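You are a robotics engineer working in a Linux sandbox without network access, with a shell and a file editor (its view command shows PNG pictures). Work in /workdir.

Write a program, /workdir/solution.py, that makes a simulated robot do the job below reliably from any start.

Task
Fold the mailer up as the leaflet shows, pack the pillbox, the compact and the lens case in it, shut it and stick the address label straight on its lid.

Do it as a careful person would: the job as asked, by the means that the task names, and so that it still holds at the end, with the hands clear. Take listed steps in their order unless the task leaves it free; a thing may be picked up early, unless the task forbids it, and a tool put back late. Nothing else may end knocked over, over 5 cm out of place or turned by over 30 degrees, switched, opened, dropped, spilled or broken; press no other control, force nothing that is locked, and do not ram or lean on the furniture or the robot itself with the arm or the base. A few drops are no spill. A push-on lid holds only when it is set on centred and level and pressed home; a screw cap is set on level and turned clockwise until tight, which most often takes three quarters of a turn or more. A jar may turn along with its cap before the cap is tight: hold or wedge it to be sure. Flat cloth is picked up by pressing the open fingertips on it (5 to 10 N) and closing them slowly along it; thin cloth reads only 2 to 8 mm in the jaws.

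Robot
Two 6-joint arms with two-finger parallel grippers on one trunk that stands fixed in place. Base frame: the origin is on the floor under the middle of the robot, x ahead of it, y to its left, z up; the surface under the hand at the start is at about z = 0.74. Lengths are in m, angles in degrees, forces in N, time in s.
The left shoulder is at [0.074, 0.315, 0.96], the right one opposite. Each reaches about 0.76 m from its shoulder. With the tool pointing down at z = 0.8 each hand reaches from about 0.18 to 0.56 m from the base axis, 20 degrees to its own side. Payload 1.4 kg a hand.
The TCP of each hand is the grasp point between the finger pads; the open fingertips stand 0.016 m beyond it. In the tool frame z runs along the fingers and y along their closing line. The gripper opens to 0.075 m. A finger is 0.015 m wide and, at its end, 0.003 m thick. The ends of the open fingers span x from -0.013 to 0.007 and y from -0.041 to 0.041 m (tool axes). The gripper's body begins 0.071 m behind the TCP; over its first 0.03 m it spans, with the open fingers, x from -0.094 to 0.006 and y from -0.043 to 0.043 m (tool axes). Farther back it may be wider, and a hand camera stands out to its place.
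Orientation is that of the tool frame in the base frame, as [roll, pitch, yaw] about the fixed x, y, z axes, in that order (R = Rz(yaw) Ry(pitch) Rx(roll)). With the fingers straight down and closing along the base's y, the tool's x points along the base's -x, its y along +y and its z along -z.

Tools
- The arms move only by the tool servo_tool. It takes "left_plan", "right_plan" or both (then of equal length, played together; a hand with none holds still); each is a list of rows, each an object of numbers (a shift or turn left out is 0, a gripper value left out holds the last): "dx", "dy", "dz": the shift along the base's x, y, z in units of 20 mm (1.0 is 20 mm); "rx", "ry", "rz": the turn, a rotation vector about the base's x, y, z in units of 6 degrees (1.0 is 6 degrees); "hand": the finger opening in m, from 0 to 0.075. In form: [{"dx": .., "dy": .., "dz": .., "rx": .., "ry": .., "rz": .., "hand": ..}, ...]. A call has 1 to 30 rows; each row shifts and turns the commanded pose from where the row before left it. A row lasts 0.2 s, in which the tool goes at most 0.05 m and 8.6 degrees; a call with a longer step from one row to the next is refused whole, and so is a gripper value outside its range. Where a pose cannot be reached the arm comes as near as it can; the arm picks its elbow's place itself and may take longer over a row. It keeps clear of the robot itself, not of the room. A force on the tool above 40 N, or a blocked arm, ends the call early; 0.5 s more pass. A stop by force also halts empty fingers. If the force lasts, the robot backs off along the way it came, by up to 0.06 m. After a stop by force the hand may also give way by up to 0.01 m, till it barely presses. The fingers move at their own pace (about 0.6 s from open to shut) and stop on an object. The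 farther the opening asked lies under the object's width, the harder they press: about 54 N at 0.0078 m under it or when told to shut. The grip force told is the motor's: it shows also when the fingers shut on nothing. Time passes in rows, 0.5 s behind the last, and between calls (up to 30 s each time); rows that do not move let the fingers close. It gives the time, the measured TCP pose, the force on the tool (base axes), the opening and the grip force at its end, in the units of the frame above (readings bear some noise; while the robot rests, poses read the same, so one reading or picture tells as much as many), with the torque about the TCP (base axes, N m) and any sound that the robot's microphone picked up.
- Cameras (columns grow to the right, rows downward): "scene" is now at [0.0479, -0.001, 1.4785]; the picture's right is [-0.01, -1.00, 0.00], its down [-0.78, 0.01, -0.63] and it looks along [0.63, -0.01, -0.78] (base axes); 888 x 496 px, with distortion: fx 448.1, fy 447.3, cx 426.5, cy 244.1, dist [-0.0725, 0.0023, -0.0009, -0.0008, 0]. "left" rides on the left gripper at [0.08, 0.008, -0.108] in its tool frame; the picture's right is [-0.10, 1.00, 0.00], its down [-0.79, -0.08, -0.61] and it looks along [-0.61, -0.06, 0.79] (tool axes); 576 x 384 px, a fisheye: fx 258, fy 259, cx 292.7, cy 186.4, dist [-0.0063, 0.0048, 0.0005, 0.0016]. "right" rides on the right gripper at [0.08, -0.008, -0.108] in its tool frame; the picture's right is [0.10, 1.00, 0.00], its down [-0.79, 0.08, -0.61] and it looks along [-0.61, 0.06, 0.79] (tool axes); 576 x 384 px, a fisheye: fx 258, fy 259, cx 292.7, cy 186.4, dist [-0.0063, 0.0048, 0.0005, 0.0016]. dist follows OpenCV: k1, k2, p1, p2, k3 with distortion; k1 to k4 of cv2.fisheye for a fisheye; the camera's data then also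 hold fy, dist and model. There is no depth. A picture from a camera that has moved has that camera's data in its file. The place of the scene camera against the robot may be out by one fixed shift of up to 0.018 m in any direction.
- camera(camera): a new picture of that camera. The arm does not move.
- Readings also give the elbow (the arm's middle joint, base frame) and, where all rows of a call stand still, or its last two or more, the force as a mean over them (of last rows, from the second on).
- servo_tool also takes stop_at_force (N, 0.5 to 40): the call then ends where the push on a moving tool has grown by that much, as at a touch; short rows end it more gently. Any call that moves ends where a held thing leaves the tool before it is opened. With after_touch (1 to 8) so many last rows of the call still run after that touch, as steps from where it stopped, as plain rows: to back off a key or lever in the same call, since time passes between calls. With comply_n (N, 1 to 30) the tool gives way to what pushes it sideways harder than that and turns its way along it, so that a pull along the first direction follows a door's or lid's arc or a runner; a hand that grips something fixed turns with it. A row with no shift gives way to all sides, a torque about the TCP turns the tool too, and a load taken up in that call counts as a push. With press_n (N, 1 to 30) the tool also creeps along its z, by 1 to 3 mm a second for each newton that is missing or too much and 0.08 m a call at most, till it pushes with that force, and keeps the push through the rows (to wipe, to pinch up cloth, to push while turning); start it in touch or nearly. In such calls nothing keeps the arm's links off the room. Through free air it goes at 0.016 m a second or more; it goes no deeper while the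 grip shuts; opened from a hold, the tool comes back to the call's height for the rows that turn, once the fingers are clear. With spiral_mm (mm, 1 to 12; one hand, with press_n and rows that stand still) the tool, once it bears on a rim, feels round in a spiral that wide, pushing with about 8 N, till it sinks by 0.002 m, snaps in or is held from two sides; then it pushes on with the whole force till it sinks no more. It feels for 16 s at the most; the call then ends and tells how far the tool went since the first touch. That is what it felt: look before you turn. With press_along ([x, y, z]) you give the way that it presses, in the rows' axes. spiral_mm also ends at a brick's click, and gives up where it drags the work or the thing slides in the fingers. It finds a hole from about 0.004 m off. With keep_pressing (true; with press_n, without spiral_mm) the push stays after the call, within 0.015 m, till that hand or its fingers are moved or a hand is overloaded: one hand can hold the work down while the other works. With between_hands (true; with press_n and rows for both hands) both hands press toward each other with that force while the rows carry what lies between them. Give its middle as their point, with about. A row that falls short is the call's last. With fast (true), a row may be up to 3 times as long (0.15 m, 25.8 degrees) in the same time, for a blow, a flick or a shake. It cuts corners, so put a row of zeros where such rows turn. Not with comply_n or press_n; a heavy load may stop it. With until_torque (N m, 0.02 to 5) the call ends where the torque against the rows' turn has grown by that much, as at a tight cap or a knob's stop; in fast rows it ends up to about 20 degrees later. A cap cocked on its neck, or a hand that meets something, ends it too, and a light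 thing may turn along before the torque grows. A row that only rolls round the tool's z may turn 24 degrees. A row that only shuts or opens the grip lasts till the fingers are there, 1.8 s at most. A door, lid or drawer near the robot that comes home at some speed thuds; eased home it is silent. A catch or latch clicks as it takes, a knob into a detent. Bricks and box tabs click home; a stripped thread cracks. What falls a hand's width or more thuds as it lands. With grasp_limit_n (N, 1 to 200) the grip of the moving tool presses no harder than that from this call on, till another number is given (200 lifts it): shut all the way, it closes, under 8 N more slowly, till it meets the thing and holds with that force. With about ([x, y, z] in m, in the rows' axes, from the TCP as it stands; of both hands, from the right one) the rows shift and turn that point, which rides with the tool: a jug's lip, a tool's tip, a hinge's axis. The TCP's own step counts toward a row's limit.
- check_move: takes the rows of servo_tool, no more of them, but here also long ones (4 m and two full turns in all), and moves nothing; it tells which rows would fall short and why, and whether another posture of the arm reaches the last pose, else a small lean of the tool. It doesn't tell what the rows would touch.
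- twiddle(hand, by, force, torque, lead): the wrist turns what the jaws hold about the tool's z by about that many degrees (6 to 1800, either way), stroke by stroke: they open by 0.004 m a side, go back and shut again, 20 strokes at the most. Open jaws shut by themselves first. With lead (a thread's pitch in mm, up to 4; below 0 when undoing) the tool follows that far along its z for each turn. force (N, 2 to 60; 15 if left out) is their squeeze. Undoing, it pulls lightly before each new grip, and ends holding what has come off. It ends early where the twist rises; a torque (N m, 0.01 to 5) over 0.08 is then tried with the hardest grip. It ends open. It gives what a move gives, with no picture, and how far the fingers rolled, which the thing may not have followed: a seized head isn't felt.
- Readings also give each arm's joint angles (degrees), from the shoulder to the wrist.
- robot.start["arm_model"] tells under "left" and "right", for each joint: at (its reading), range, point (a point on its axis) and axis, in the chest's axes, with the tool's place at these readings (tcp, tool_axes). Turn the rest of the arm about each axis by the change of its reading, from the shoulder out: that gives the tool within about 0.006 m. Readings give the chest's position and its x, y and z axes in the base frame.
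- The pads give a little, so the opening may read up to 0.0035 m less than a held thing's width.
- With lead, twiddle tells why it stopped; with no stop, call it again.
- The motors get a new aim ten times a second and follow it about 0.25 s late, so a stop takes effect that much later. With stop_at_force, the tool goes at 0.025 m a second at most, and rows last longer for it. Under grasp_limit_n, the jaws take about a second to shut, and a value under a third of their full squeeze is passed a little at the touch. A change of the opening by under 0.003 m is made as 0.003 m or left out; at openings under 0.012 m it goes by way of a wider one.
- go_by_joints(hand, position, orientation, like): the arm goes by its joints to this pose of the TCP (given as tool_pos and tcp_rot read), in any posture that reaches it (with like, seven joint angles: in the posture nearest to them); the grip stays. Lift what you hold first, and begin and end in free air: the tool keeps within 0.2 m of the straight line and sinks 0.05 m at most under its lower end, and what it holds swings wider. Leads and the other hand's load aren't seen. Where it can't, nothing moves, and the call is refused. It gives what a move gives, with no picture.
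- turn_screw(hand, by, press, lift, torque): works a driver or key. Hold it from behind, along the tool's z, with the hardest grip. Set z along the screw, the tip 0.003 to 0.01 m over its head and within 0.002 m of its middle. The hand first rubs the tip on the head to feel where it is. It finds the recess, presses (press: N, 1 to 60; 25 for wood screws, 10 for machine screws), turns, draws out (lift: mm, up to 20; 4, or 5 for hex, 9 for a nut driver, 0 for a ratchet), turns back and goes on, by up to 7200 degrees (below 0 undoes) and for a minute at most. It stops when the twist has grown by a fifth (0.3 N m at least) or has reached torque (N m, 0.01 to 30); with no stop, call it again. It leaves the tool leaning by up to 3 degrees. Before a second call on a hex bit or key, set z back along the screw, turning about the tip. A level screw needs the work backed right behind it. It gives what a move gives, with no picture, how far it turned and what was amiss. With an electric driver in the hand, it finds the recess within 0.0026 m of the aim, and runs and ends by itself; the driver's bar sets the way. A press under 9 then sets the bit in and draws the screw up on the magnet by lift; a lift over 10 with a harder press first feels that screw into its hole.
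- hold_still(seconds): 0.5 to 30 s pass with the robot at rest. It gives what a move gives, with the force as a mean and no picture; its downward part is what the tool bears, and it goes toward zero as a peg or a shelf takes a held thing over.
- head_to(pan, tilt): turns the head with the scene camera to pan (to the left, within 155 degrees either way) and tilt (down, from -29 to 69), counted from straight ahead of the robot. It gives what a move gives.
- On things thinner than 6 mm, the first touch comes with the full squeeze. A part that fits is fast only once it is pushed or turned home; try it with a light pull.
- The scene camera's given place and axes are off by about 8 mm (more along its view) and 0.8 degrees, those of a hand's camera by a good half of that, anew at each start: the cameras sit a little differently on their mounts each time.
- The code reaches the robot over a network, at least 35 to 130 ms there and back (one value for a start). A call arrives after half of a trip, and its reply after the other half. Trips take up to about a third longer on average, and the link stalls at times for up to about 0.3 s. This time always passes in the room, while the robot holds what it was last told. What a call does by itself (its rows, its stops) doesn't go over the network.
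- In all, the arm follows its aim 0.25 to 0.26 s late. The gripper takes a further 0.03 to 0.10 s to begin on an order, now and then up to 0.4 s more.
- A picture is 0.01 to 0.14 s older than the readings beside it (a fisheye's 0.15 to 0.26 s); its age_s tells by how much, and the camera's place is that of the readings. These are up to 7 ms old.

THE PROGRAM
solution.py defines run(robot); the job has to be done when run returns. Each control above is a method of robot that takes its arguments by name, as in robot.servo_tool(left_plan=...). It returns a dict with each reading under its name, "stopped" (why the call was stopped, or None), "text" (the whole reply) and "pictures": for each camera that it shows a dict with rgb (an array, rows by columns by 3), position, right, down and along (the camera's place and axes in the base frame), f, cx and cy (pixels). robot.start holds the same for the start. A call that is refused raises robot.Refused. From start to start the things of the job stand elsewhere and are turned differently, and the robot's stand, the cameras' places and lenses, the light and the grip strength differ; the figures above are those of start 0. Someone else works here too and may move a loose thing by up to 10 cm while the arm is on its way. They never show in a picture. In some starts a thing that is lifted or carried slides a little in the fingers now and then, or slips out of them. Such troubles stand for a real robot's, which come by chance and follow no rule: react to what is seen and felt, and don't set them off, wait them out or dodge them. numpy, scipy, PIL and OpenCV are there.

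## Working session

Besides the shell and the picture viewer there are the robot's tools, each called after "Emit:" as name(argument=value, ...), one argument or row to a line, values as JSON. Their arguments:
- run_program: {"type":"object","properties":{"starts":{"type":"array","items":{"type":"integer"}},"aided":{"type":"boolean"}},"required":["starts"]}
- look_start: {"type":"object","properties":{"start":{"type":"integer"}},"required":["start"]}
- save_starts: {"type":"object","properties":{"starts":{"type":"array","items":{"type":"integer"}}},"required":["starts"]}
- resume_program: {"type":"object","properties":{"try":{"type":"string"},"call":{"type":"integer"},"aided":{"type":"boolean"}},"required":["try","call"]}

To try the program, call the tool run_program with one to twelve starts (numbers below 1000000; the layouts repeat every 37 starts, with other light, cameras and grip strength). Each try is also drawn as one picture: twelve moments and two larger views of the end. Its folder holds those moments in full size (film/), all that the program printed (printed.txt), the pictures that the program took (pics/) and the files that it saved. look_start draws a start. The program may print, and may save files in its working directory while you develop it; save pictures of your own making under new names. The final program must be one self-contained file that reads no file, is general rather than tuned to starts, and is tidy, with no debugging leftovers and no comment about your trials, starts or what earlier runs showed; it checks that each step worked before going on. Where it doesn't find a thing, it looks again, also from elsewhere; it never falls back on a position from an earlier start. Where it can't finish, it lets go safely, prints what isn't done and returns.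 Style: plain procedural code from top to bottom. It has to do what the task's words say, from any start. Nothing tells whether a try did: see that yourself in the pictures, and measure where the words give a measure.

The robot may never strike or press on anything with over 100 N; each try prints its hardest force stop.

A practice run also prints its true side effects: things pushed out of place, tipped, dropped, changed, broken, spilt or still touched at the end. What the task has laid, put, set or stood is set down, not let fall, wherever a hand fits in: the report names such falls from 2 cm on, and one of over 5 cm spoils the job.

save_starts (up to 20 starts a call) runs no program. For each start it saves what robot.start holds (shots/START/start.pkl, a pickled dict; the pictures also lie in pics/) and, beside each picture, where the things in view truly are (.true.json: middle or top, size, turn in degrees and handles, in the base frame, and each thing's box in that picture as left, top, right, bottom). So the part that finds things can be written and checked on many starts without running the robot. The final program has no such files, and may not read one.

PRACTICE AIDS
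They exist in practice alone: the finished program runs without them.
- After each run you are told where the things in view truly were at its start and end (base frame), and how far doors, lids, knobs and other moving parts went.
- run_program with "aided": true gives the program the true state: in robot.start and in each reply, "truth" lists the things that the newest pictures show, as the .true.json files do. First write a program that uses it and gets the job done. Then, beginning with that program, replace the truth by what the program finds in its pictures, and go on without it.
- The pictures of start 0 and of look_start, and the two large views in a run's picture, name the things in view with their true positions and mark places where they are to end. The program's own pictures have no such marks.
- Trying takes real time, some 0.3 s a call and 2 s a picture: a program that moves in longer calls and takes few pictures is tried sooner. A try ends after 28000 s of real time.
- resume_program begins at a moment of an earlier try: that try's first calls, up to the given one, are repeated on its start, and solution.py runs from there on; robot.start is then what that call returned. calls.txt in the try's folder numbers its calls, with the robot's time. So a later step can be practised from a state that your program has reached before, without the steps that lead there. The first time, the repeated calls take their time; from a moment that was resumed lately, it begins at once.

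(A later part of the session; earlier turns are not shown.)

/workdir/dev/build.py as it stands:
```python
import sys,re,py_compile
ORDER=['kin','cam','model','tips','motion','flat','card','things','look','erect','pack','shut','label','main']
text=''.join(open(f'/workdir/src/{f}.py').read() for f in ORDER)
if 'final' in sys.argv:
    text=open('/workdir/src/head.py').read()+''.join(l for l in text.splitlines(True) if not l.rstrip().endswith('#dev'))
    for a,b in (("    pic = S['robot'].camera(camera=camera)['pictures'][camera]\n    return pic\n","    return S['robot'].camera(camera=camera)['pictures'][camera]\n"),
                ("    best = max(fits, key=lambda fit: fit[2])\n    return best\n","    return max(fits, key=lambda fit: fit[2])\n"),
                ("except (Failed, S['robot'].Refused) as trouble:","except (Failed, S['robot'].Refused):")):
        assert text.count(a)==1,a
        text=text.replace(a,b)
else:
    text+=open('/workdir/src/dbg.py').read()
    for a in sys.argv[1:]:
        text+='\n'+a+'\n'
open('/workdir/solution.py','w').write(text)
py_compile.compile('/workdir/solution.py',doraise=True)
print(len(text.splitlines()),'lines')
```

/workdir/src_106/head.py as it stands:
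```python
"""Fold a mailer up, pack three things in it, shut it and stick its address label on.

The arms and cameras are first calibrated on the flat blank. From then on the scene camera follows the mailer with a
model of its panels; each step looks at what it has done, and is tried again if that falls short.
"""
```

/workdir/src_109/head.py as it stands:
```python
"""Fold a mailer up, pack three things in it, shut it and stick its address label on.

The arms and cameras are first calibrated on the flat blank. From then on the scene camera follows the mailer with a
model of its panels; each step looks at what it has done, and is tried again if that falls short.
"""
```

Emit:
run_program(
  starts=[1137,1174,138,27,64,101],
  aided=true,
)

```text
start 1137: the program ran to its end; ended at 958 s after 520 calls; force stops 0; side effects: none; picture: runs/117_start1137/film.png
truly, at the start (base frame, m): mailer middle [0.439, 0.109, 0.741], turned -76.0 degrees; pillbox middle [0.543, 0.363, 0.759], turned 81.0 degrees; mailer inside top [0.443, 0.109, 0.743], turned -76.0 degrees; compact middle [0.622, 0.35, 0.758], turned 81.0 degrees; lens case middle [0.701, 0.337, 0.758], turned 81.0 degrees; address label middle [0.558, -0.338, 0.815], turned -119.0 degrees; mailer right front ear middle [0.381, -0.019, 0.741], turned to -0.0 degrees (shut 90.0, open 0.0); mailer front wall middle [0.354, 0.088, 0.741], turned to -0.0 degrees (shut 90.0, open 0.0); mailer right outer wall middle [0.467, -0.008, 0.741], turned to -0.0 degrees (shut 90.0, open 0.0); mailer right wall top middle [0.475, -0.042, 0.741], turned to 0.0 degrees (shut 90.0, open 0.0); mailer right inner wall middle [0.484, -0.075, 0.741], turned to 0.0 degrees (shut 90.0, open 0.0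); mailer left front ear middle [0.329, 0.195, 0.741], turned to -0.0 degrees (shut 90.0, open 0.0); mailer right back ear middle [0.549, 0.022, 0.741], turned to 0.0 degrees (shut 90.0, open 0.0); mailer back wall middle [0.525, 0.129, 0.741], turned to -0.0 degrees (shut 90.0, open 0.0); mailer left outer wall middle [0.41, 0.225, 0.741], turned to -0.0 degrees (shut 90.0, open 0.0); mailer left inner wall middle [0.394, 0.292, 0.741], turned to 0.0 degrees (shut 90.0, open 0.0)
truly, at the end (base frame, m): mailer middle [0.418, 0.031, 0.741], turned -89.0 degrees; pillbox middle [0.454, 0.037, 0.752], turned -89.0 degrees; mailer inside top [0.422, 0.031, 0.743], turned -89.0 degrees; compact middle [0.4, 0.063, 0.751], turned 96.0 degrees; lens case middle [0.406, 0.002, 0.751], turned -89.0 degrees; address label middle [0.558, -0.338, 0.815], turned -119.0 degrees; mailer left lid wing middle [0.475, 0.133, 0.86], turned to -1.3 degrees (shut 90.0, open 0.0); mailer left wall top middle [0.416, 0.116, 0.805], turned to 86.9 degrees (shut 90.0, open 0.0); label feeder middle [0.591, -0.356, 0.777], turned -119.0 degrees; mailer right lid wing middle [0.479, -0.068, 0.86], turned to 0.4 degrees (shut 90.0, open 0.0); mailer left outer wall middle [0.416, 0.12, 0.773], turned to 89.6 degrees (shut 90.0, open 0.0); mailer left inner wall middle [0.416, 0.112, 0.774], turned to 92.5 degrees (shut 90.0, open 0.0); mailer right wall top middle [0.42, -0.054, 0.805], turned to 86.3 degrees (shut 90.0, open 0.0); mailer tuck flap middle [0.48, 0.033, 0.942], turned to 0.1 degrees (shut 90.0, open 0.0); mailer right outer wall middle [0.42, -0.058, 0.773], turned to 89.6 degrees (shut 90.0, open 0.0)
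truly, parts that move: mailer right front ear turns from 90 (shut) to 0 (open) degrees: -0 at the start, -76.1 to 169 on the way, 89.5 at the end; mailer front wall turns from 90 (shut) to 0 (open) degrees: -0 at the start, -40.9 to 160.4 on the way, 89.4 at the end; mailer right outer wall turns from 90 (shut) to 0 (open) degrees: -0 at the start, -2.1 to 90.4 on the way, 89.6 at the end; mailer right wall top turns from 90 (shut) to 0 (open) degrees: 0 at the start, -0.1 to 88.6 on the way, 86.3 at the end; mailer right inner wall turns from 90 (shut) to 0 (open) degrees: 0 at the start, -0.1 to 133.5 on the way, 93 at the end; mailer left front ear turns from 90 (shut) to 0 (open) degrees: -0 at the start, -76.1 to 165.2 on the way, 89.5 at the end; mailer right back ear turns from 90 (shut) to 0 (open) degrees: 0 at the start, 0 to 162.6 on the way, 89.5 at the end; mailer back wall turns from 90 (shut) to 0 (open) degrees: -0 at the start, -0.3 to 137.8 on the way, 89.4 at the end

start 1174: the program ran to its end; ended at 965 s after 532 calls; force stops 0; side effects: none; picture: runs/117_start1174/film.png
truly, at the start (base frame, m): mailer middle [0.439, 0.108, 0.741], turned -76.0 degrees; pillbox middle [0.543, 0.363, 0.759], turned 81.0 degrees; mailer inside top [0.443, 0.109, 0.743], turned -76.0 degrees; compact middle [0.622, 0.35, 0.758], turned 81.0 degrees; lens case middle [0.701, 0.337, 0.758], turned 81.0 degrees; address label middle [0.558, -0.338, 0.815], turned -119.0 degrees; mailer right front ear middle [0.381, -0.019, 0.741], turned to -0.0 degrees (shut 90.0, open 0.0); mailer front wall middle [0.354, 0.088, 0.741], turned to -0.0 degrees (shut 90.0, open 0.0); mailer right outer wall middle [0.467, -0.008, 0.741],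 turned to -0.0 degrees (shut 90.0, open 0.0); mailer right wall top middle [0.475, -0.042, 0.741], turned to 0.0 degrees (shut 90.0, open 0.0); mailer right inner wall middle [0.484, -0.075, 0.741], turned to 0.0 degrees (shut 90.0, open 0.0); mailer left front ear middle [0.329, 0.195, 0.741], turned to -0.0 degrees (shut 90.0, open 0.0); mailer right back ear middle [0.549, 0.022, 0.741], turned to 0.0 degrees (shut 90.0, open 0.0); mailer left outer wall middle [0.411, 0.225, 0.741], turned to -0.0 degrees (shut 90.0, open 0.0); mailer back wall middle [0.525, 0.129, 0.741], turned to -0.0 degrees (shut 90.0, open 0.0); mailer left inner wall middle [0.394, 0.292, 0.741], turned to 0.0 degrees (shut 90.0, open 0.0)
truly, at the end (base frame, m): mailer middle [0.423, 0.018, 0.741], turned -87.0 degrees; pillbox middle [0.461, 0.014, 0.752], turned -89.0 degrees; mailer inside top [0.427, 0.018, 0.743], turned -87.0 degrees; compact middle [0.408, 0.05, 0.751], turned 97.0 degrees; lens case middle [0.412, -0.012, 0.751], turned -86.0 degrees; address label middle [0.558, -0.338, 0.815], turned -119.0 degrees; mailer left lid wing middle [0.476, 0.121, 0.86], turned to -0.2 degrees (shut 90.0, open 0.0); label feeder middle [0.591, -0.357, 0.777], turned -119.0 degrees; mailer left wall top middle [0.418, 0.103, 0.805], turned to 87.5 degrees (shut 90.0, open 0.0); mailer right lid wing middle [0.488, -0.079, 0.86], turned to -0.5 degrees (shut 90.0, open 0.0); mailer left front ear middle [0.386, 0.101, 0.772], turned to 89.5 degrees (shut 90.0, open 0.0); mailer right wall top middle [0.429, -0.067, 0.805], turned to 85.7 degrees (shut 90.0, open 0.0); mailer left outer wall middle [0.418, 0.106, 0.773], turned to 89.6 degrees (shut 90.0, open 0.0); mailer left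 inner wall middle [0.418, 0.099, 0.774], turned to 91.8 degrees (shut 90.0, open 0.0); mailer right outer wall middle [0.429, -0.071, 0.773], turned to 89.6 degrees (shut 90.0, open 0.0); mailer right inner wall middle [0.428, -0.063, 0.774], turned to 93.7 degrees (shut 90.0, open 0.0)
truly, parts that move: mailer right front ear turns from 90 (shut) to 0 (open) degrees: -0 at the start, -76.8 to 168.5 on the way, 89.5 at the end; mailer front wall turns from 90 (shut) to 0 (open) degrees: -0 at the start, -40.9 to 160.7 on the way, 89.4 at the end; mailer right outer wall turns from 90 (shut) to 0 (open) degrees: -0 at the start, -2 to 90.5 on the way, 89.6 at the end; mailer right wall top turns from 90 (shut) to 0 (open) degrees: 0 at the start, -0.1 to 87.9 on the way, 85.7 at the end; mailer right inner wall turns from 90 (shut) to 0 (open) degrees: 0 at the start, -0.1 to 136.7 on the way, 93.7 at the end; mailer left front ear turns from 90 (shut) to 0 (open) degrees: -0 at the start, -76.8 to 166.7 on the way, 89.5 at the end; mailer right back ear turns from 90 (shut) to 0 (open) degrees: 0 at the start, 0 to 162.8 on the way, 89.5 at the end; mailer left outer wall turns from 90 (shut) to 0 (open) degrees: -0 at the start, -2 to 90.5 on the way, 89.6 at the end

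start 138: the program ran to its end; ended at 932 s after 510 calls; force stops 0; side effects: none; picture: runs/117_start138/film.png
truly, at the start (base frame, m): mailer middle [0.439, 0.108, 0.741], turned -76.0 degrees; pillbox middle [0.543, 0.363, 0.759], turned 81.0 degrees; mailer inside top [0.443, 0.109, 0.743], turned -76.0 degrees; compact middle [0.622, 0.35, 0.758], turned 81.0 degrees; lens case middle [0.701, 0.337, 0.758], turned 81.0 degrees; address label middle [0.558, -0.338, 0.815], turned -119.0 degrees; mailer right front ear middle [0.381, -0.019, 0.741], turned to -0.0 degrees (shut 90.0, open 0.0); mailer front wall middle [0.354, 0.088, 0.741], turned to -0.0 degrees (shut 90.0, open 0.0); mailer right outer wall middle [0.467, -0.008, 0.741], turned to -0.0 degrees (shut 90.0, open 0.0); mailer right wall top middle [0.475, -0.042, 0.741], turned to 0.0 degrees (shut 90.0, open 0.0); mailer left front ear middle [0.329, 0.195, 0.741], turned to -0.0 degrees (shut 90.0, open 0.0); mailer right inner wall middle [0.484, -0.075, 0.741], turned to 0.0 degrees (shut 90.0, open 0.0); mailer left outer wall middle [0.411, 0.225, 0.741], turned to -0.0 degrees (shut 90.0, open 0.0); mailer right back ear middle [0.549, 0.022, 0.741], turned to 0.0 degrees (shut 90.0, open 0.0); mailer back wall middle [0.525, 0.129, 0.741], turned to -0.0 degrees (shut 90.0, open 0.0); mailer left wall top middle [0.402, 0.259, 0.741], turned to 0.0 degrees (shut 90.0, open 0.0)
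truly, at the end (base frame, m): mailer middle [0.414, 0.02, 0.741], turned -88.0 degrees; pillbox middle [0.45, 0.014, 0.752], turned -92.0 degrees; mailer inside top [0.418, 0.021, 0.743], turned -88.0 degrees; compact middle [0.403, 0.049, 0.751], turned 96.0 degrees; lens case middle [0.402, -0.011, 0.751], turned -87.0 degrees; address label middle [0.558, -0.338, 0.815], turned -119.0 degrees; mailer left lid wing middle [0.469, 0.123, 0.86], turned to 0.1 degrees (shut 90.0, open 0.0); label feeder middle [0.591, -0.357, 0.777], turned -119.0 degrees; mailer left wall top middle [0.411, 0.106, 0.805], turned to 90.2 degrees (shut 90.0, open 0.0); mailer right lid wing middle [0.476, -0.078, 0.86], turned to -0.4 degrees (shut 90.0, open 0.0); mailer left outer wall middle [0.411, 0.109, 0.773], turned to 89.6 degrees (shut 90.0, open 0.0); mailer right wall top middle [0.417, -0.065, 0.805], turned to 88.9 degrees (shut 90.0, open 0.0); mailer left inner wall middle [0.411, 0.102, 0.774], turned to 89.1 degrees (shut 90.0, open 0.0); mailer right outer wall middle [0.417, -0.068, 0.773], turned to 89.6 degrees (shut 90.0, open 0.0); mailer tuck flap middle [0.475, 0.023, 0.942], turned to 0.1 degrees (shut 90.0, open 0.0); mailer right inner wall middle [0.417, -0.061, 0.774], turned to 90.5 degrees (shut 90.0, open 0.0)
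truly, parts that move: mailer right front ear turns from 90 (shut) to 0 (open) degrees: -0 at the start, -75.6 to 167.4 on the way, 89.5 at the end; mailer front wall turns from 90 (shut) to 0 (open) degrees: -0 at the start, -40.4 to 160.3 on the way, 89.4 at the end; mailer right outer wall turns from 90 (shut) to 0 (open) degrees: -0 at the start, -2.3 to 90.4 on the way, 89.6 at the end; mailer right wall top turns from 90 (shut) to 0 (open) degrees: 0 at the start, 0 to 91.2 on the way, 88.9 at the end; mailer left front ear turns from 90 (shut) to 0 (open) degrees: -0 at the start, -75.6 to 165.2 on the way, 89.5 at the end; mailer right inner wall turns from 90 (shut) to 0 (open) degrees: 0 at the start, -0.1 to 132.7 on the way, 90.5 at the end; mailer left outer wall turns from 90 (shut) to 0 (open) degrees: -0 at the start, -2.2 to 90.5 on the way, 89.6 at the end; mailer right back ear turns from 90 (shut) to 0 (open) degrees: 0 at the start, -0.2 to 164.2 on the way, 89.5 at the end

start 27: the program ran to its end; ended at 956 s after 533 calls; force stops 1, the hardest at 40 N; side effects: none; picture: runs/117_start27/film.png
truly, at the start (base frame, m): mailer middle [0.439, 0.109, 0.741], turned -76.0 degrees; pillbox middle [0.543, 0.363, 0.759], turned 81.0 degrees; mailer inside top [0.443, 0.109, 0.743], turned -76.0 degrees; compact middle [0.622, 0.35, 0.758], turned 81.0 degrees; lens case middle [0.701, 0.337, 0.758], turned 81.0 degrees; address label middle [0.558, -0.338, 0.815], turned -119.0 degrees; mailer right front ear middle [0.381, -0.019, 0.741], turned to -0.0 degrees (shut 90.0, open 0.0); mailer front wall middle [0.354, 0.088, 0.741], turned to -0.0 degrees (shut 90.0, open 0.0); mailer right outer wall middle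 [0.467, -0.008, 0.741], turned to -0.0 degrees (shut 90.0, open 0.0); mailer right wall top middle [0.475, -0.042, 0.741], turned to 0.0 degrees (shut 90.0, open 0.0); mailer right inner wall middle [0.484, -0.075, 0.741], turned to 0.0 degrees (shut 90.0, open 0.0); mailer left front ear middle [0.329, 0.195, 0.741], turned to -0.0 degrees (shut 90.0, open 0.0); mailer right back ear middle [0.549, 0.022, 0.741], turned to 0.0 degrees (shut 90.0, open 0.0); mailer back wall middle [0.525, 0.129, 0.741], turned to -0.0 degrees (shut 90.0, open 0.0); mailer left outer wall middle [0.41, 0.225, 0.741], turned to -0.0 degrees (shut 90.0, open 0.0); mailer left inner wall middle [0.394, 0.292, 0.741], turned to 0.0 degrees (shut 90.0, open 0.0)
truly, at the end (base frame, m): mailer middle [0.406, 0.014, 0.741], turned -87.0 degrees; pillbox middle [0.442, 0.018, 0.752], turned -90.0 degrees; mailer inside top [0.41, 0.014, 0.743], turned -87.0 degrees; compact middle [0.396, 0.044, 0.751], turned 96.0 degrees; lens case middle [0.396, -0.015, 0.751], turned -87.0 degrees; address label middle [0.558, -0.338, 0.815], turned -119.0 degrees; mailer left lid wing middle [0.46, 0.117, 0.86], turned to -1.0 degrees (shut 90.0, open 0.0); mailer right lid wing middle [0.469, -0.084, 0.86], turned to 1.1 degrees (shut 90.0, open 0.0); label feeder middle [0.591, -0.356, 0.777], turned -119.0 degrees; mailer left wall top middle [0.402, 0.099, 0.805], turned to 87.2 degrees (shut 90.0, open 0.0); mailer right wall top middle [0.411, -0.072, 0.805], turned to 86.5 degrees (shut 90.0, open 0.0); mailer left outer wall middle [0.402, 0.102, 0.773], turned to 89.6 degrees (shut 90.0, open 0.0); mailer left inner wall middle [0.402, 0.095, 0.774], turned to 92.1 degrees (shut 90.0, open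 0.0); mailer right outer wall middle [0.411, -0.075, 0.773], turned to 89.6 degrees (shut 90.0, open 0.0); mailer right inner wall middle [0.41, -0.068, 0.774], turned to 92.8 degrees (shut 90.0, open 0.0); mailer tuck flap middle [0.467, 0.017, 0.942], turned to 0.0 degrees (shut 90.0, open 0.0)
truly, parts that move: mailer right front ear turns from 90 (shut) to 0 (open) degrees: -0 at the start, -74 to 165.4 on the way, 89.5 at the end; mailer front wall turns from 90 (shut) to 0 (open) degrees: -0 at the start, -42.7 to 159.9 on the way, 89.4 at the end; mailer right outer wall turns from 90 (shut) to 0 (open) degrees: -0 at the start, -2.1 to 90.4 on the way, 89.6 at the end; mailer right wall top turns from 90 (shut) to 0 (open) degrees: 0 at the start, 0 to 88.6 on the way, 86.5 at the end; mailer right inner wall turns from 90 (shut) to 0 (open) degrees: 0 at the start, 0 to 131.5 on the way, 92.8 at the end; mailer left front ear turns from 90 (shut) to 0 (open) degrees: -0 at the start, -74 to 167.9 on the way, 89.5 at the end; mailer right back ear turns from 90 (shut) to 0 (open) degrees: 0 at the start, 0 to 163.2 on the way, 89.5 at the end; mailer back wall turns from 90 (shut) to 0 (open) degrees: -0 at the start, -0.3 to 119.5 on the way, 89.6 at the end

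start 64: the program ran to its end; ended at 1031 s after 566 calls; force stops 0; side effects: none; picture: runs/117_start64/film.png
truly, at the start (base frame, m): mailer middle [0.439, 0.108, 0.741], turned -76.0 degrees; pillbox middle [0.543, 0.363, 0.759], turned 81.0 degrees; mailer inside top [0.443, 0.109, 0.743], turned -76.0 degrees; compact middle [0.622, 0.35, 0.758], turned 81.0 degrees; lens case middle [0.701, 0.337, 0.758], turned 81.0 degrees; address label middle [0.558, -0.338, 0.815], turned -119.0 degrees; mailer left front ear middle [0.329, 0.195, 0.741], turned to -0.0 degrees (shut 90.0, open 0.0); mailer left inner wall middle [0.394, 0.292, 0.741], turned to 0.0 degrees (shut 90.0, open 0.0); mailer left wall top middle [0.402, 0.259, 0.741], turned to 0.0 degrees (shut 90.0, open 0.0); mailer left outer wall middle [0.411, 0.225, 0.741], turned to -0.0 degrees (shut 90.0, open 0.0); mailer right front ear middle [0.381, -0.019, 0.741], turned to -0.0 degrees (shut 90.0, open 0.0); mailer front wall middle [0.354, 0.088, 0.741], turned to -0.0 degrees (shut 90.0, open 0.0); mailer left back ear middle [0.497, 0.236, 0.741], turned to 0.0 degrees (shut 90.0, open 0.0); mailer right outer wall middle [0.467, -0.008, 0.741], turned to -0.0 degrees (shut 90.0, open 0.0); mailer right wall top middle [0.475, -0.042, 0.741], turned to 0.0 degrees (shut 90.0, open 0.0); mailer right inner wall middle [0.484, -0.075, 0.741], turned to 0.0 degrees (shut 90.0, open 0.0)
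truly, at the end (base frame, m): mailer middle [0.414, 0.011, 0.741], turned -89.0 degrees; pillbox middle [0.449, 0.006, 0.752], turned -92.0 degrees; mailer inside top [0.418, 0.011, 0.743], turned -89.0 degrees; compact middle [0.399, 0.042, 0.751], turned 96.0 degrees; lens case middle [0.402, -0.018, 0.751], turned -88.0 degrees; address label middle [0.558, -0.338, 0.815], turned -119.0 degrees; mailer right lid wing middle [0.474, -0.089, 0.86], turned to 2.3 degrees (shut 90.0, open 0.0); label feeder middle [0.591, -0.357, 0.777], turned -119.0 degrees; mailer left lid wing middle [0.472, 0.112, 0.86], turned to -1.4 degrees (shut 90.0, open 0.0); mailer right wall top middle [0.415, -0.075, 0.805], turned to 90.0 degrees (shut 90.0, open 0.0); mailer left wall top middle [0.412, 0.096, 0.805], turned to 87.0 degrees (shut 90.0, open 0.0); mailer right outer wall middle [0.415, -0.078, 0.773], turned to 89.6 degrees (shut 90.0, open 0.0); mailer right inner wall middle [0.415, -0.071, 0.774], turned to 89.4 degrees (shut 90.0, open 0.0); mailer left outer wall middle [0.412, 0.099, 0.773], turned to 89.6 degrees (shut 90.0, open 0.0); mailer left inner wall middle [0.412, 0.092, 0.774], turned to 92.3 degrees (shut 90.0, open 0.0); mailer tuck flap middle [0.475, 0.012, 0.942], turned to 0.2 degrees (shut 90.0, open 0.0)
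truly, parts that move: mailer left front ear turns from 90 (shut) to 0 (open) degrees: -0 at the start, -73.8 to 170.8 on the way, 89.5 at the end; mailer left inner wall turns from 90 (shut) to 0 (open) degrees: 0 at the start, -0.1 to 135.3 on the way, 92.3 at the end; mailer left wall top turns from 90 (shut) to 0 (open) degrees: 0 at the start, -0.1 to 88.1 on the way, 87 at the end; mailer left outer wall turns from 90 (shut) to 0 (open) degrees: -0 at the start, -1.7 to 90.5 on the way, 89.6 at the end; mailer right front ear turns from 90 (shut) to 0 (open) degrees: -0 at the start, -73.8 to 172 on the way, 89.5 at the end; mailer front wall turns from 90 (shut) to 0 (open) degrees: -0 at the start, -38.7 to 159.8 on the way, 89.4 at the end; mailer left back ear turns from 90 (shut) to 0 (open) degrees: 0 at the start, 0 to 164.7 on the way, 89.5 at the end; mailer right outer wall turns from 90 (shut) to 0 (open) degrees: -0 at the start, -1.6 to 90.4 on the way, 89.6 at the end

start 101: the program ran to its end; ended at 1002 s after 540 calls; force stops 0; side effects: none; picture: runs/117_start101/film.png
truly, at the start (base frame, m): mailer middle [0.439, 0.109, 0.741], turned -76.0 degrees; pillbox middle [0.543, 0.363, 0.759], turned 81.0 degrees; mailer inside top [0.443, 0.109, 0.743], turned -76.0 degrees; compact middle [0.622, 0.35, 0.758], turned 81.0 degrees; lens case middle [0.701, 0.337, 0.758], turned 81.0 degrees; address label middle [0.558, -0.338, 0.815], turned -119.0 degrees; mailer right front ear middle [0.381, -0.019, 0.741], turned to -0.0 degrees (shut 90.0, open 0.0); mailer front wall middle [0.354, 0.088, 0.741], turned to -0.0 degrees (shut 90.0, open 0.0); mailer left inner wall middle [0.394, 0.292, 0.741], turned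 to 0.0 degrees (shut 90.0, open 0.0); mailer left wall top middle [0.402, 0.259, 0.741], turned to 0.0 degrees (shut 90.0, open 0.0); mailer left front ear middle [0.329, 0.195, 0.741], turned to -0.0 degrees (shut 90.0, open 0.0); mailer left outer wall middle [0.41, 0.225, 0.741], turned to -0.0 degrees (shut 90.0, open 0.0); mailer right outer wall middle [0.467, -0.008, 0.741], turned to -0.0 degrees (shut 90.0, open 0.0); mailer right wall top middle [0.475, -0.042, 0.741], turned to 0.0 degrees (shut 90.0, open 0.0); mailer right inner wall middle [0.484, -0.075, 0.741], turned to 0.0 degrees (shut 90.0, open 0.0); mailer left back ear middle [0.497, 0.236, 0.741], turned to 0.0 degrees (shut 90.0, open 0.0)
truly, at the end (base frame, m): mailer middle [0.41, 0.018, 0.741], turned -87.0 degrees; pillbox middle [0.442, 0.024, 0.752], turned -89.0 degrees; mailer inside top [0.414, 0.019, 0.743], turned -87.0 degrees; compact middle [0.393, 0.048, 0.751], turned 97.0 degrees; lens case middle [0.396, -0.012, 0.751], turned -87.0 degrees; address label middle [0.558, -0.338, 0.815], turned -119.0 degrees; mailer left lid wing middle [0.464, 0.121, 0.86], turned to -0.9 degrees (shut 90.0, open 0.0); label feeder middle [0.591, -0.356, 0.777], turned -119.0 degrees; mailer left wall top middle [0.406, 0.103, 0.805], turned to 86.7 degrees (shut 90.0, open 0.0); mailer right lid wing middle [0.474, -0.079, 0.86], turned to -0.4 degrees (shut 90.0, open 0.0); mailer left outer wall middle [0.406, 0.107, 0.773], turned to 89.6 degrees (shut 90.0, open 0.0); mailer right wall top middle [0.414, -0.067, 0.805], turned to 86.0 degrees (shut 90.0, open 0.0); mailer left inner wall middle [0.406, 0.1, 0.774], turned to 92.6 degrees (shut 90.0, open 0.0); mailer right outer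 wall middle [0.414, -0.07, 0.773], turned to 89.6 degrees (shut 90.0, open 0.0); mailer tuck flap middle [0.472, 0.021, 0.942], turned to 0.1 degrees (shut 90.0, open 0.0); mailer right inner wall middle [0.414, -0.063, 0.774], turned to 93.4 degrees (shut 90.0, open 0.0)
truly, parts that move: mailer right front ear turns from 90 (shut) to 0 (open) degrees: -0 at the start, -76.7 to 165.8 on the way, 89.5 at the end; mailer front wall turns from 90 (shut) to 0 (open) degrees: -0 at the start, -41.7 to 160.6 on the way, 89.3 at the end; mailer left inner wall turns from 90 (shut) to 0 (open) degrees: 0 at the start, 0 to 137.3 on the way, 92.6 at the end; mailer left wall top turns from 90 (shut) to 0 (open) degrees: 0 at the start, -0.1 to 87.7 on the way, 86.7 at the end; mailer left front ear turns from 90 (shut) to 0 (open) degrees: -0 at the start, -76.7 to 167.9 on the way, 89.5 at the end; mailer left outer wall turns from 90 (shut) to 0 (open) degrees: -0 at the start, -2.3 to 90.5 on the way, 89.6 at the end; mailer right outer wall turns from 90 (shut) to 0 (open) degrees: -0 at the start, -2.3 to 90.5 on the way, 89.6 at the end; mailer right wall top turns from 90 (shut) to 0 (open) degrees: 0 at the start, -0.1 to 88.3 on the way, 86 at the end
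```

```bash
cd /workdir; for s in 1137 1174 138 27 64 101; do echo == $s; grep -n "lens case\|in line\|TROUBLE\|stop" runs/117_start$s/log.txt | grep -v spotted | cut -c1-170; done
```

```text
== 1137
102:324/633 SAID stopped in row 8 (right hand): the held thing left the tool; the commanded pose is now the measured one
104:329/640 SAID stopped in row 4 (right hand): the held thing left the tool; the commanded pose is now the measured one
106:333/644 SAID stopped in row 1 (right hand): the held thing left the tool; the commanded pose is now the measured one
122:376/727 SAID stopped in row 4 (left hand): the held thing left the tool; the commanded pose is now the measured one
123:377/728 SAID stopped in row 3 (left hand): the held thing left the tool; the commanded pose is now the measured one
126:383/736 SAID stopped in row 3 (left hand): the held thing left the tool; the commanded pose is now the measured one
128:386/740 SAID stopped in row 1 (left hand): the held thing left the tool; the commanded pose is now the measured one
141:406/774 spot lens case 1.98 [716. 319. 767.] -104 err [ 8.3 -6.4] -4
155:439/831 spot lens case 1.99 [716. 319. 767.] -104 err [ 8.3 -6.4] -5
166:466/878 ===== packing the lens case 22:01:26
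169:470/878 spot lens case 1.99 [716. 319. 767.] -104 err [ 8.3 -6.4] -4
170:474/887 hover lens case 2.13 [12. -6.  0.] -3.5
171:474/887 in line [-0.6 -1.9  7. ]
175:480/895 gripped lens case 0.0615 42 False
178:494/915 spot lens case 1.68 [403. 193. 757.] 179 err [1.3 2.6] -5
179:497/922 hover lens case 3.43 [ 2. -1.  0.] 2.5
183:501/929 gripped lens case 0.0293 26 True
187:519/955 packed lens case 2.95 [ -9.8 -29.1] 89
== 1174
100:327/631 SAID stopped in row 30 (right hand): the held thing left the tool; the commanded pose is now the measured one
102:330/636 SAID stopped in row 7 (right hand): the held thing left the tool; the commanded pose is now the measured one
104:335/643 SAID stopped in row 3 (right hand): the held thing left the tool; the commanded pose is now the measured one
106:339/648 SAID stopped in row 3 (right hand): the held thing left the tool; the commanded pose is now the measured one
109:343/653 SAID stopped in row 5 (right hand): the held thing left the tool; the commanded pose is now the measured one
122:382/728 SAID stopped in row 30 (left hand): the held thing left the tool; the commanded pose is now the measured one
124:385/734 SAID stopped in row 7 (left hand): the held thing left the tool; the commanded pose is now the measured one
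126:390/742 SAID stopped in row 3 (left hand): the held thing left the tool; the commanded pose is now the measured one
128:394/746 SAID stopped in row 1 (left hand): the held thing left the tool; the commanded pose is now the measured one
141:413/778 spot lens case 2.07 [718. 317. 767.] -105 err [ 9.1 -8.1] -6
155:449/839 spot lens case 2.08 [718. 317. 767.] -105 err [ 9.1 -8.1] -6
165:477/885 ===== packing the lens case 22:01:33
168:481/886 spot lens case 2.08 [718. 317. 767.] -105 err [ 9.1 -8.1] -6
169:485/894 hover lens case 1.57 [ 18. -13.   0.] -3.5
170:485/894 in line [-2.1 -5.8  9.4]
174:493/904 gripped lens case 0.0615 42 False
177:506/923 spot lens case 1.51 [402. 178. 757.] -176 err [1.1 1.9] -1
178:510/931 hover lens case 3.50 [2. 0. 0.] 0.5
182:514/937 gripped lens case 0.0291 26 True
186:531/963 packed lens case 2.92 [-11.8 -29.7] 88
== 138
101:316/616 SAID stopped in row 2 (right hand): the held thing left the tool; the commanded pose is now the measured one
103:321/624 SAID stopped in row 4 (right hand): the held thing left the tool; the commanded pose is now the measured one
105:325/629 SAID stopped in row 4 (right hand): the held thing left the tool; the commanded pose is now the measured one
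108:329/634 SAID stopped in row 4 (right hand): the held thing left the tool; the commanded pose is now the measured one
121:365/704 SAID stopped in row 30 (left hand): the held thing left the tool; the commanded pose is now the measured one
123:368/709 SAID stopped in row 6 (left hand): the held thing left the tool; the commanded pose is now the measured one
125:373/716 SAID stopped in row 4 (left hand): the held thing left the tool; the commanded pose is now the measured one
128:377/721 SAID stopped in row 3 (left hand): the held thing left the tool; the commanded pose is now the measured one
140:396/752 spot lens case 2.05 [718. 317. 767.] -102 err [ 8.5 -7.4] -4
154:428/808 spot lens case 2.04 [718. 317. 767.] -103 err [ 8.5 -7.4] -4
164:455/854 ===== packing the lens case 22:00:58
167:459/854 spot lens case 2.03 [718. 317. 767.] -103 err [ 8.5 -7.4] -4
168:463/862 hover lens case 1.88 [13. -6.  0.] -4.0
169:463/862 in line [-0.6 -1.9  6.9]
173:468/869 gripped lens case 0.0612 42 False
176:482/889 spot lens case 1.66 [398. 182. 757.] -179 err [1.5 2.6] -2
177:484/894 hover lens case 3.48 [ 4. -2.  0.] 1.0
181:491/904 gripped lens case 0.0291 26 True
185:509/930 packed lens case 2.95 [-11.1 -31. ] 89
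== 27
25:91/174 SAID stopped in row 3 (left hand): the force on the tool passed its limit at 40 N (the readings are from after the stop); the commanded pose is now the measured
103:323/622 SAID stopped in row 2 (right hand): the held thing left the tool; the commanded pose is now the measured one
105:328/630 SAID stopped in row 3 (right hand): the held thing left the tool; the commanded pose is now the measured one
108:333/636 SAID stopped in row 1 (right hand): the held thing left the tool; the commanded pose is now the measured one
123:375/715 SAID stopped in row 8 (left hand): the held thing left the tool; the commanded pose is now the measured one
126:382/726 SAID stopped in row 4 (left hand): the held thing left the tool; the commanded pose is now the measured one
130:388/733 SAID stopped in row 3 (left hand): the held thing left the tool; the commanded pose is now the measured one
142:407/764 spot lens case 2.06 [719. 318. 767.] -102 err [ 9.1 -6.3] -4
157:442/822 spot lens case 2.05 [719. 318. 767.] -102 err [ 9.1 -6.3] -4
167:473/872 ===== packing the lens case 22:00:54
170:477/873 spot lens case 2.05 [718. 317. 767.] -102 err [ 8.1 -7.3] -4
171:481/881 hover lens case 2.01 [ 8. -4.  0.] -4.5
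172:481/881 in line [-0.5 -1.7  4. ]
176:489/891 gripped lens case 0.0612 42 False
179:503/910 spot lens case 1.57 [392. 178. 757.] 179 err [1.1 2.7] -4
180:507/918 hover lens case 3.47 [0. 0. 0.] 2.5
184:514/927 gripped lens case 0.029 26 True
188:532/954 packed lens case 2.98 [-10.4 -28.8] 87
== 64
77:269/523 TROUBLE an ear does not stay in
110:361/693 SAID stopped in row 30 (right hand): the held thing left the tool; the commanded pose is now the measured one
112:364/698 SAID stopped in row 2 (right hand): the held thing left the tool; the commanded pose is now the measured one
114:369/706 SAID stopped in row 4 (right hand): the held thing left the tool; the commanded pose is now the measured one
130:411/786 SAID stopped in row 30 (left hand): the held thing left the tool; the commanded pose is now the measured one
132:414/792 SAID stopped in row 8 (left hand): the held thing left the tool; the commanded pose is now the measured one
135:421/802 SAID stopped in row 4 (left hand): the held thing left the tool; the commanded pose is now the measured one
138:425/807 SAID stopped in row 7 (left hand): the held thing left the tool; the commanded pose is now the measured one
150:444/838 spot lens case 2.07 [719. 316. 767.] -103 err [ 9.2 -8.3] -4
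165:480/899 spot lens case 2.09 [719. 316. 767.] -104 err [ 9.2 -8.3] -4
175:510/948 ===== packing the lens case 22:02:01
178:514/950 spot lens case 2.10 [719. 316. 767.] -103 err [ 9.2 -8.3] -4
179:518/958 hover lens case 2.08 [ 8. -4.  0.] -2.0
180:518/958 in line [-0.4 -1.4  4.7]
184:523/966 gripped lens case 0.0612 42 False
187:537/986 spot lens case 1.80 [403. 173. 757.] 176 err [2.2 1.7] -6
188:540/993 hover lens case 3.29 [0. 0. 0.] 3.5
192:547/1002 gripped lens case 0.0293 26 True
197:565/1029 packed lens case 2.77 [ -9.5 -28.2] 88
== 101
101:337/659 SAID stopped in row 7 (right hand): the held thing left the tool; the commanded pose is now the measured one
107:350/678 SAID stopped in row 5 (right hand): the held thing left the tool; the commanded pose is now the measured one
122:390/758 SAID stopped in row 7 (left hand): the held thing left the tool; the commanded pose is now the measured one
124:395/766 SAID stopped in row 3 (left hand): the held thing left the tool; the commanded pose is now the measured one
127:400/773 SAID stopped in row 3 (left hand): the held thing left the tool; the commanded pose is now the measured one
140:420/807 spot lens case 2.04 [717. 316. 767.] -102 err [ 8.4 -7.7] -3
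156:456/869 spot lens case 2.06 [717. 316. 767.] -102 err [ 8.4 -7.7] -4
166:486/919 ===== packing the lens case 22:01:25
169:490/920 spot lens case 2.06 [718. 317. 767.] -103 err [ 9.4 -6.7] -4
170:494/929 hover lens case 1.98 [12. -8.  0.] -6.0
171:494/929 in line [-1.2 -3.6  6.8]
175:501/938 gripped lens case 0.0614 42 False
178:514/958 spot lens case 1.59 [388. 177. 757.] 180 err [1.4 3.3] -4
179:518/966 hover lens case 3.23 [ 1. -1.  0.] 2.0
183:521/972 gripped lens case 0.0292 26 True
188:539/999 packed lens case 2.89 [-13.4 -29.8] 88
```

```bash
cd /workdir; python3 dev/build.py final && python3 dev/lint.py; cp solution.py dev/final_118.py; rm -rf src_118; cp -r src src_118; grep -n "DEV\|#dev\|note(\|peek(" solution.py; diff dev/final_106.py solution.py
```

```text
2079 lines
unused top ['run']
dups []
never passed make_rim step
never passed make_creases step
never passed drag force
never passed fold_front hand
never passed shut hand
never passed attempt tries
[(120, 28), (130, 1), (135, 0), (140, 0), (150, 0)]
553c553
<     """Bring the hands out of the scene camera's view of the table."""
---
>     """Bring the hands out of the scene camera's view of the table; where they meet something, by a higher way."""
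556c556,558
<     move(0.2, **{hand: pose((0.3, 0.4 * SIDE[hand], 1.03), 180, 25) for hand in hands})
---
>     places = {hand: pose((0.3, 0.4 * SIDE[hand], 1.03), 180, 25) for hand in hands}
>     if not move(0.2, **places) and not move(**{hand: [up(wanted(hand), 0.06), places[hand]] for hand in hands}):
>         raise Failed('a hand met something on its way back')
811c813
<          'pillbox in the mailer': (0.28, [('slate', oblong(0, 0.098, 0.032), 0.018, 1)]),
---
>          'pillbox in the mailer': (0.15, [('slate', oblong(0, 0.098, 0.032), 0.018, 1)]),
812a815
>          'compact in the mailer': (0.09, [('pink', disc(0, 0.027), 0.015, 1)]),
1038a1042,1043
> # The way from there round the raised floor, high enough for the hand's camera to pass over the feeder.
> OFF_FLAT_TUCK = [pose((0.22, 0.12, 0.075), 110, 40), pose((0.2, 0.25, 0.09), 110, 36), pose((0.0, 0.32, 0.18), 140, 10)]
1249c1254
<     if width(hand) < 0.0008 or not -0.112 < x < -0.07 or abs(y) > 0.075:
---
>     if width(hand) < 0.0008 or not -0.116 < x < -0.07 or abs(y) > 0.075:
1272,1280c1277,1279
< def fold_back():
<     """Crease the back wall: one hand holds the lid down, the other turns the floor up and over by the front wall."""
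<     hand = front_hand()
<     other, y = OTHER[hand], S['place'][1]
<     pry_up(hand, FRONT, 'front', 30)
<     take(hand, FRONT, S['angles']['front'], push=(0, 0, -2.5, 0, 0.2, 0))
<     grasp = grasp_on_front(hand)
<     grasp = slide(hand, grasp, *turning_place(hand, grasp, y))
< 
---
> def turn_over(hand, grasp):
>     """Crease the back wall: the other hand holds the lid down while this one turns the floor up and over by the
>     front wall, and back. Gives the grasp as it is then."""
1283a1283
>     other = OTHER[hand]
1291c1291
<         play(other, [(pose((0.2, 0.25, 0.06), 110, 40), 0.0)], 0.15)
---
>         play(other, [(T, 0.0) for T in OFF_FLAT_TUCK[::-1]], 0.15)
1299c1299
<     play(other, [pose((0.2, 0.25, 0.04), 110, 40), pose((0.0, 0.32, 0.15), 140, 10)], 0.15)
---
>     play(other, OFF_FLAT_TUCK, 0.15)
1303,1304c1303,1315
<     grasp = slide(hand, grasp_on_front(hand), *S['place'])
<     strain(hand, keys((0, 100, -2.5, 0.22), (0, 122, -2.5, 0.22)))
---
>     return grasp_on_front(hand)
> 
> 
> def fold_back():
>     """Pry the front wall up and crease the back wall by it; then give the front wall its own first crease."""
>     hand = front_hand()
>     pry_up(hand, FRONT, 'front', 30)
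>     take(hand, FRONT, S['angles']['front'], push=(0, 0, -2.5, 0, 0.2, 0))
>     grasp = grasp_on_front(hand)
>     if S['angles'].get('back', 0) < 55:
>         grasp = turn_over(hand, slide(hand, grasp, *turning_place(hand, grasp, S['place'][1])))
>     grasp = slide(hand, grasp, *S['place'])
>     strain(hand, [lift_key(grasp, 0, angle, -2.5, 0.22) for angle in (100, 122)])
1306c1317
<     play(hand, keys((0, 100), (0, 80)) + [(None, 0.04)], rest=3)
---
>     play(hand, [lift_key(grasp, 0, 100), lift_key(grasp, 0, 80), (None, 0.04)], rest=3)
1559c1570
< def best_grip(name, T, others):
---
> def best_grip(name, T, others, like=None):
1561c1572,1573
<     Its camera keeps clear of the lid, and its fingers of the others, each an oblong as (pose, length, breadth)."""
---
>     Its camera keeps clear of the lid, and its fingers of the others, each an oblong as (pose, length, breadth).
>     With like, a pose that is turned little from that one is preferred."""
1576a1589,1590
>         if like is not None:
>             cost += np.linalg.norm(rotvec((inv(like) @ G)[:3, :3]))
1585c1599,1606
<     return size - 0.007 < width('left') < size + 0.005
---
>     return size - 0.009 < width('left') < size + 0.005
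> 
> 
> def in_line(T, point):
>     """A pose brought onto the left camera's line of sight to a point. A flat view tells a thing's bearing well,
>     but not how far away it is or how it is turned."""
>     ray = eye_of('left')[:3, 3] - point
>     return frame(T[:3, :3], point + ray * max((T[:2, 3] - point[:2]) @ ray[:2], 0) / (ray[:2] @ ray[:2]))
1590c1611
<     G, size, _, _ = best_grip(name, T, others)
---
>     G, size, pitch, _ = best_grip(name, T, others)
1598c1619,1621
<     G, size, pitch, direct = best_grip(name, seen, others)
---
>     if pitch > 38:
>         seen = in_line(T, seen[:3, 3])
>     G, size, pitch, direct = best_grip(name, seen, others, G)
1601a1625,1628
>     for _ in range(2):
>         if where('left')[2, 3] > G[2, 3] + 0.002:
>             make_up('left')
>             stay('left', 2)
1602a1630
>     unload('left')
```

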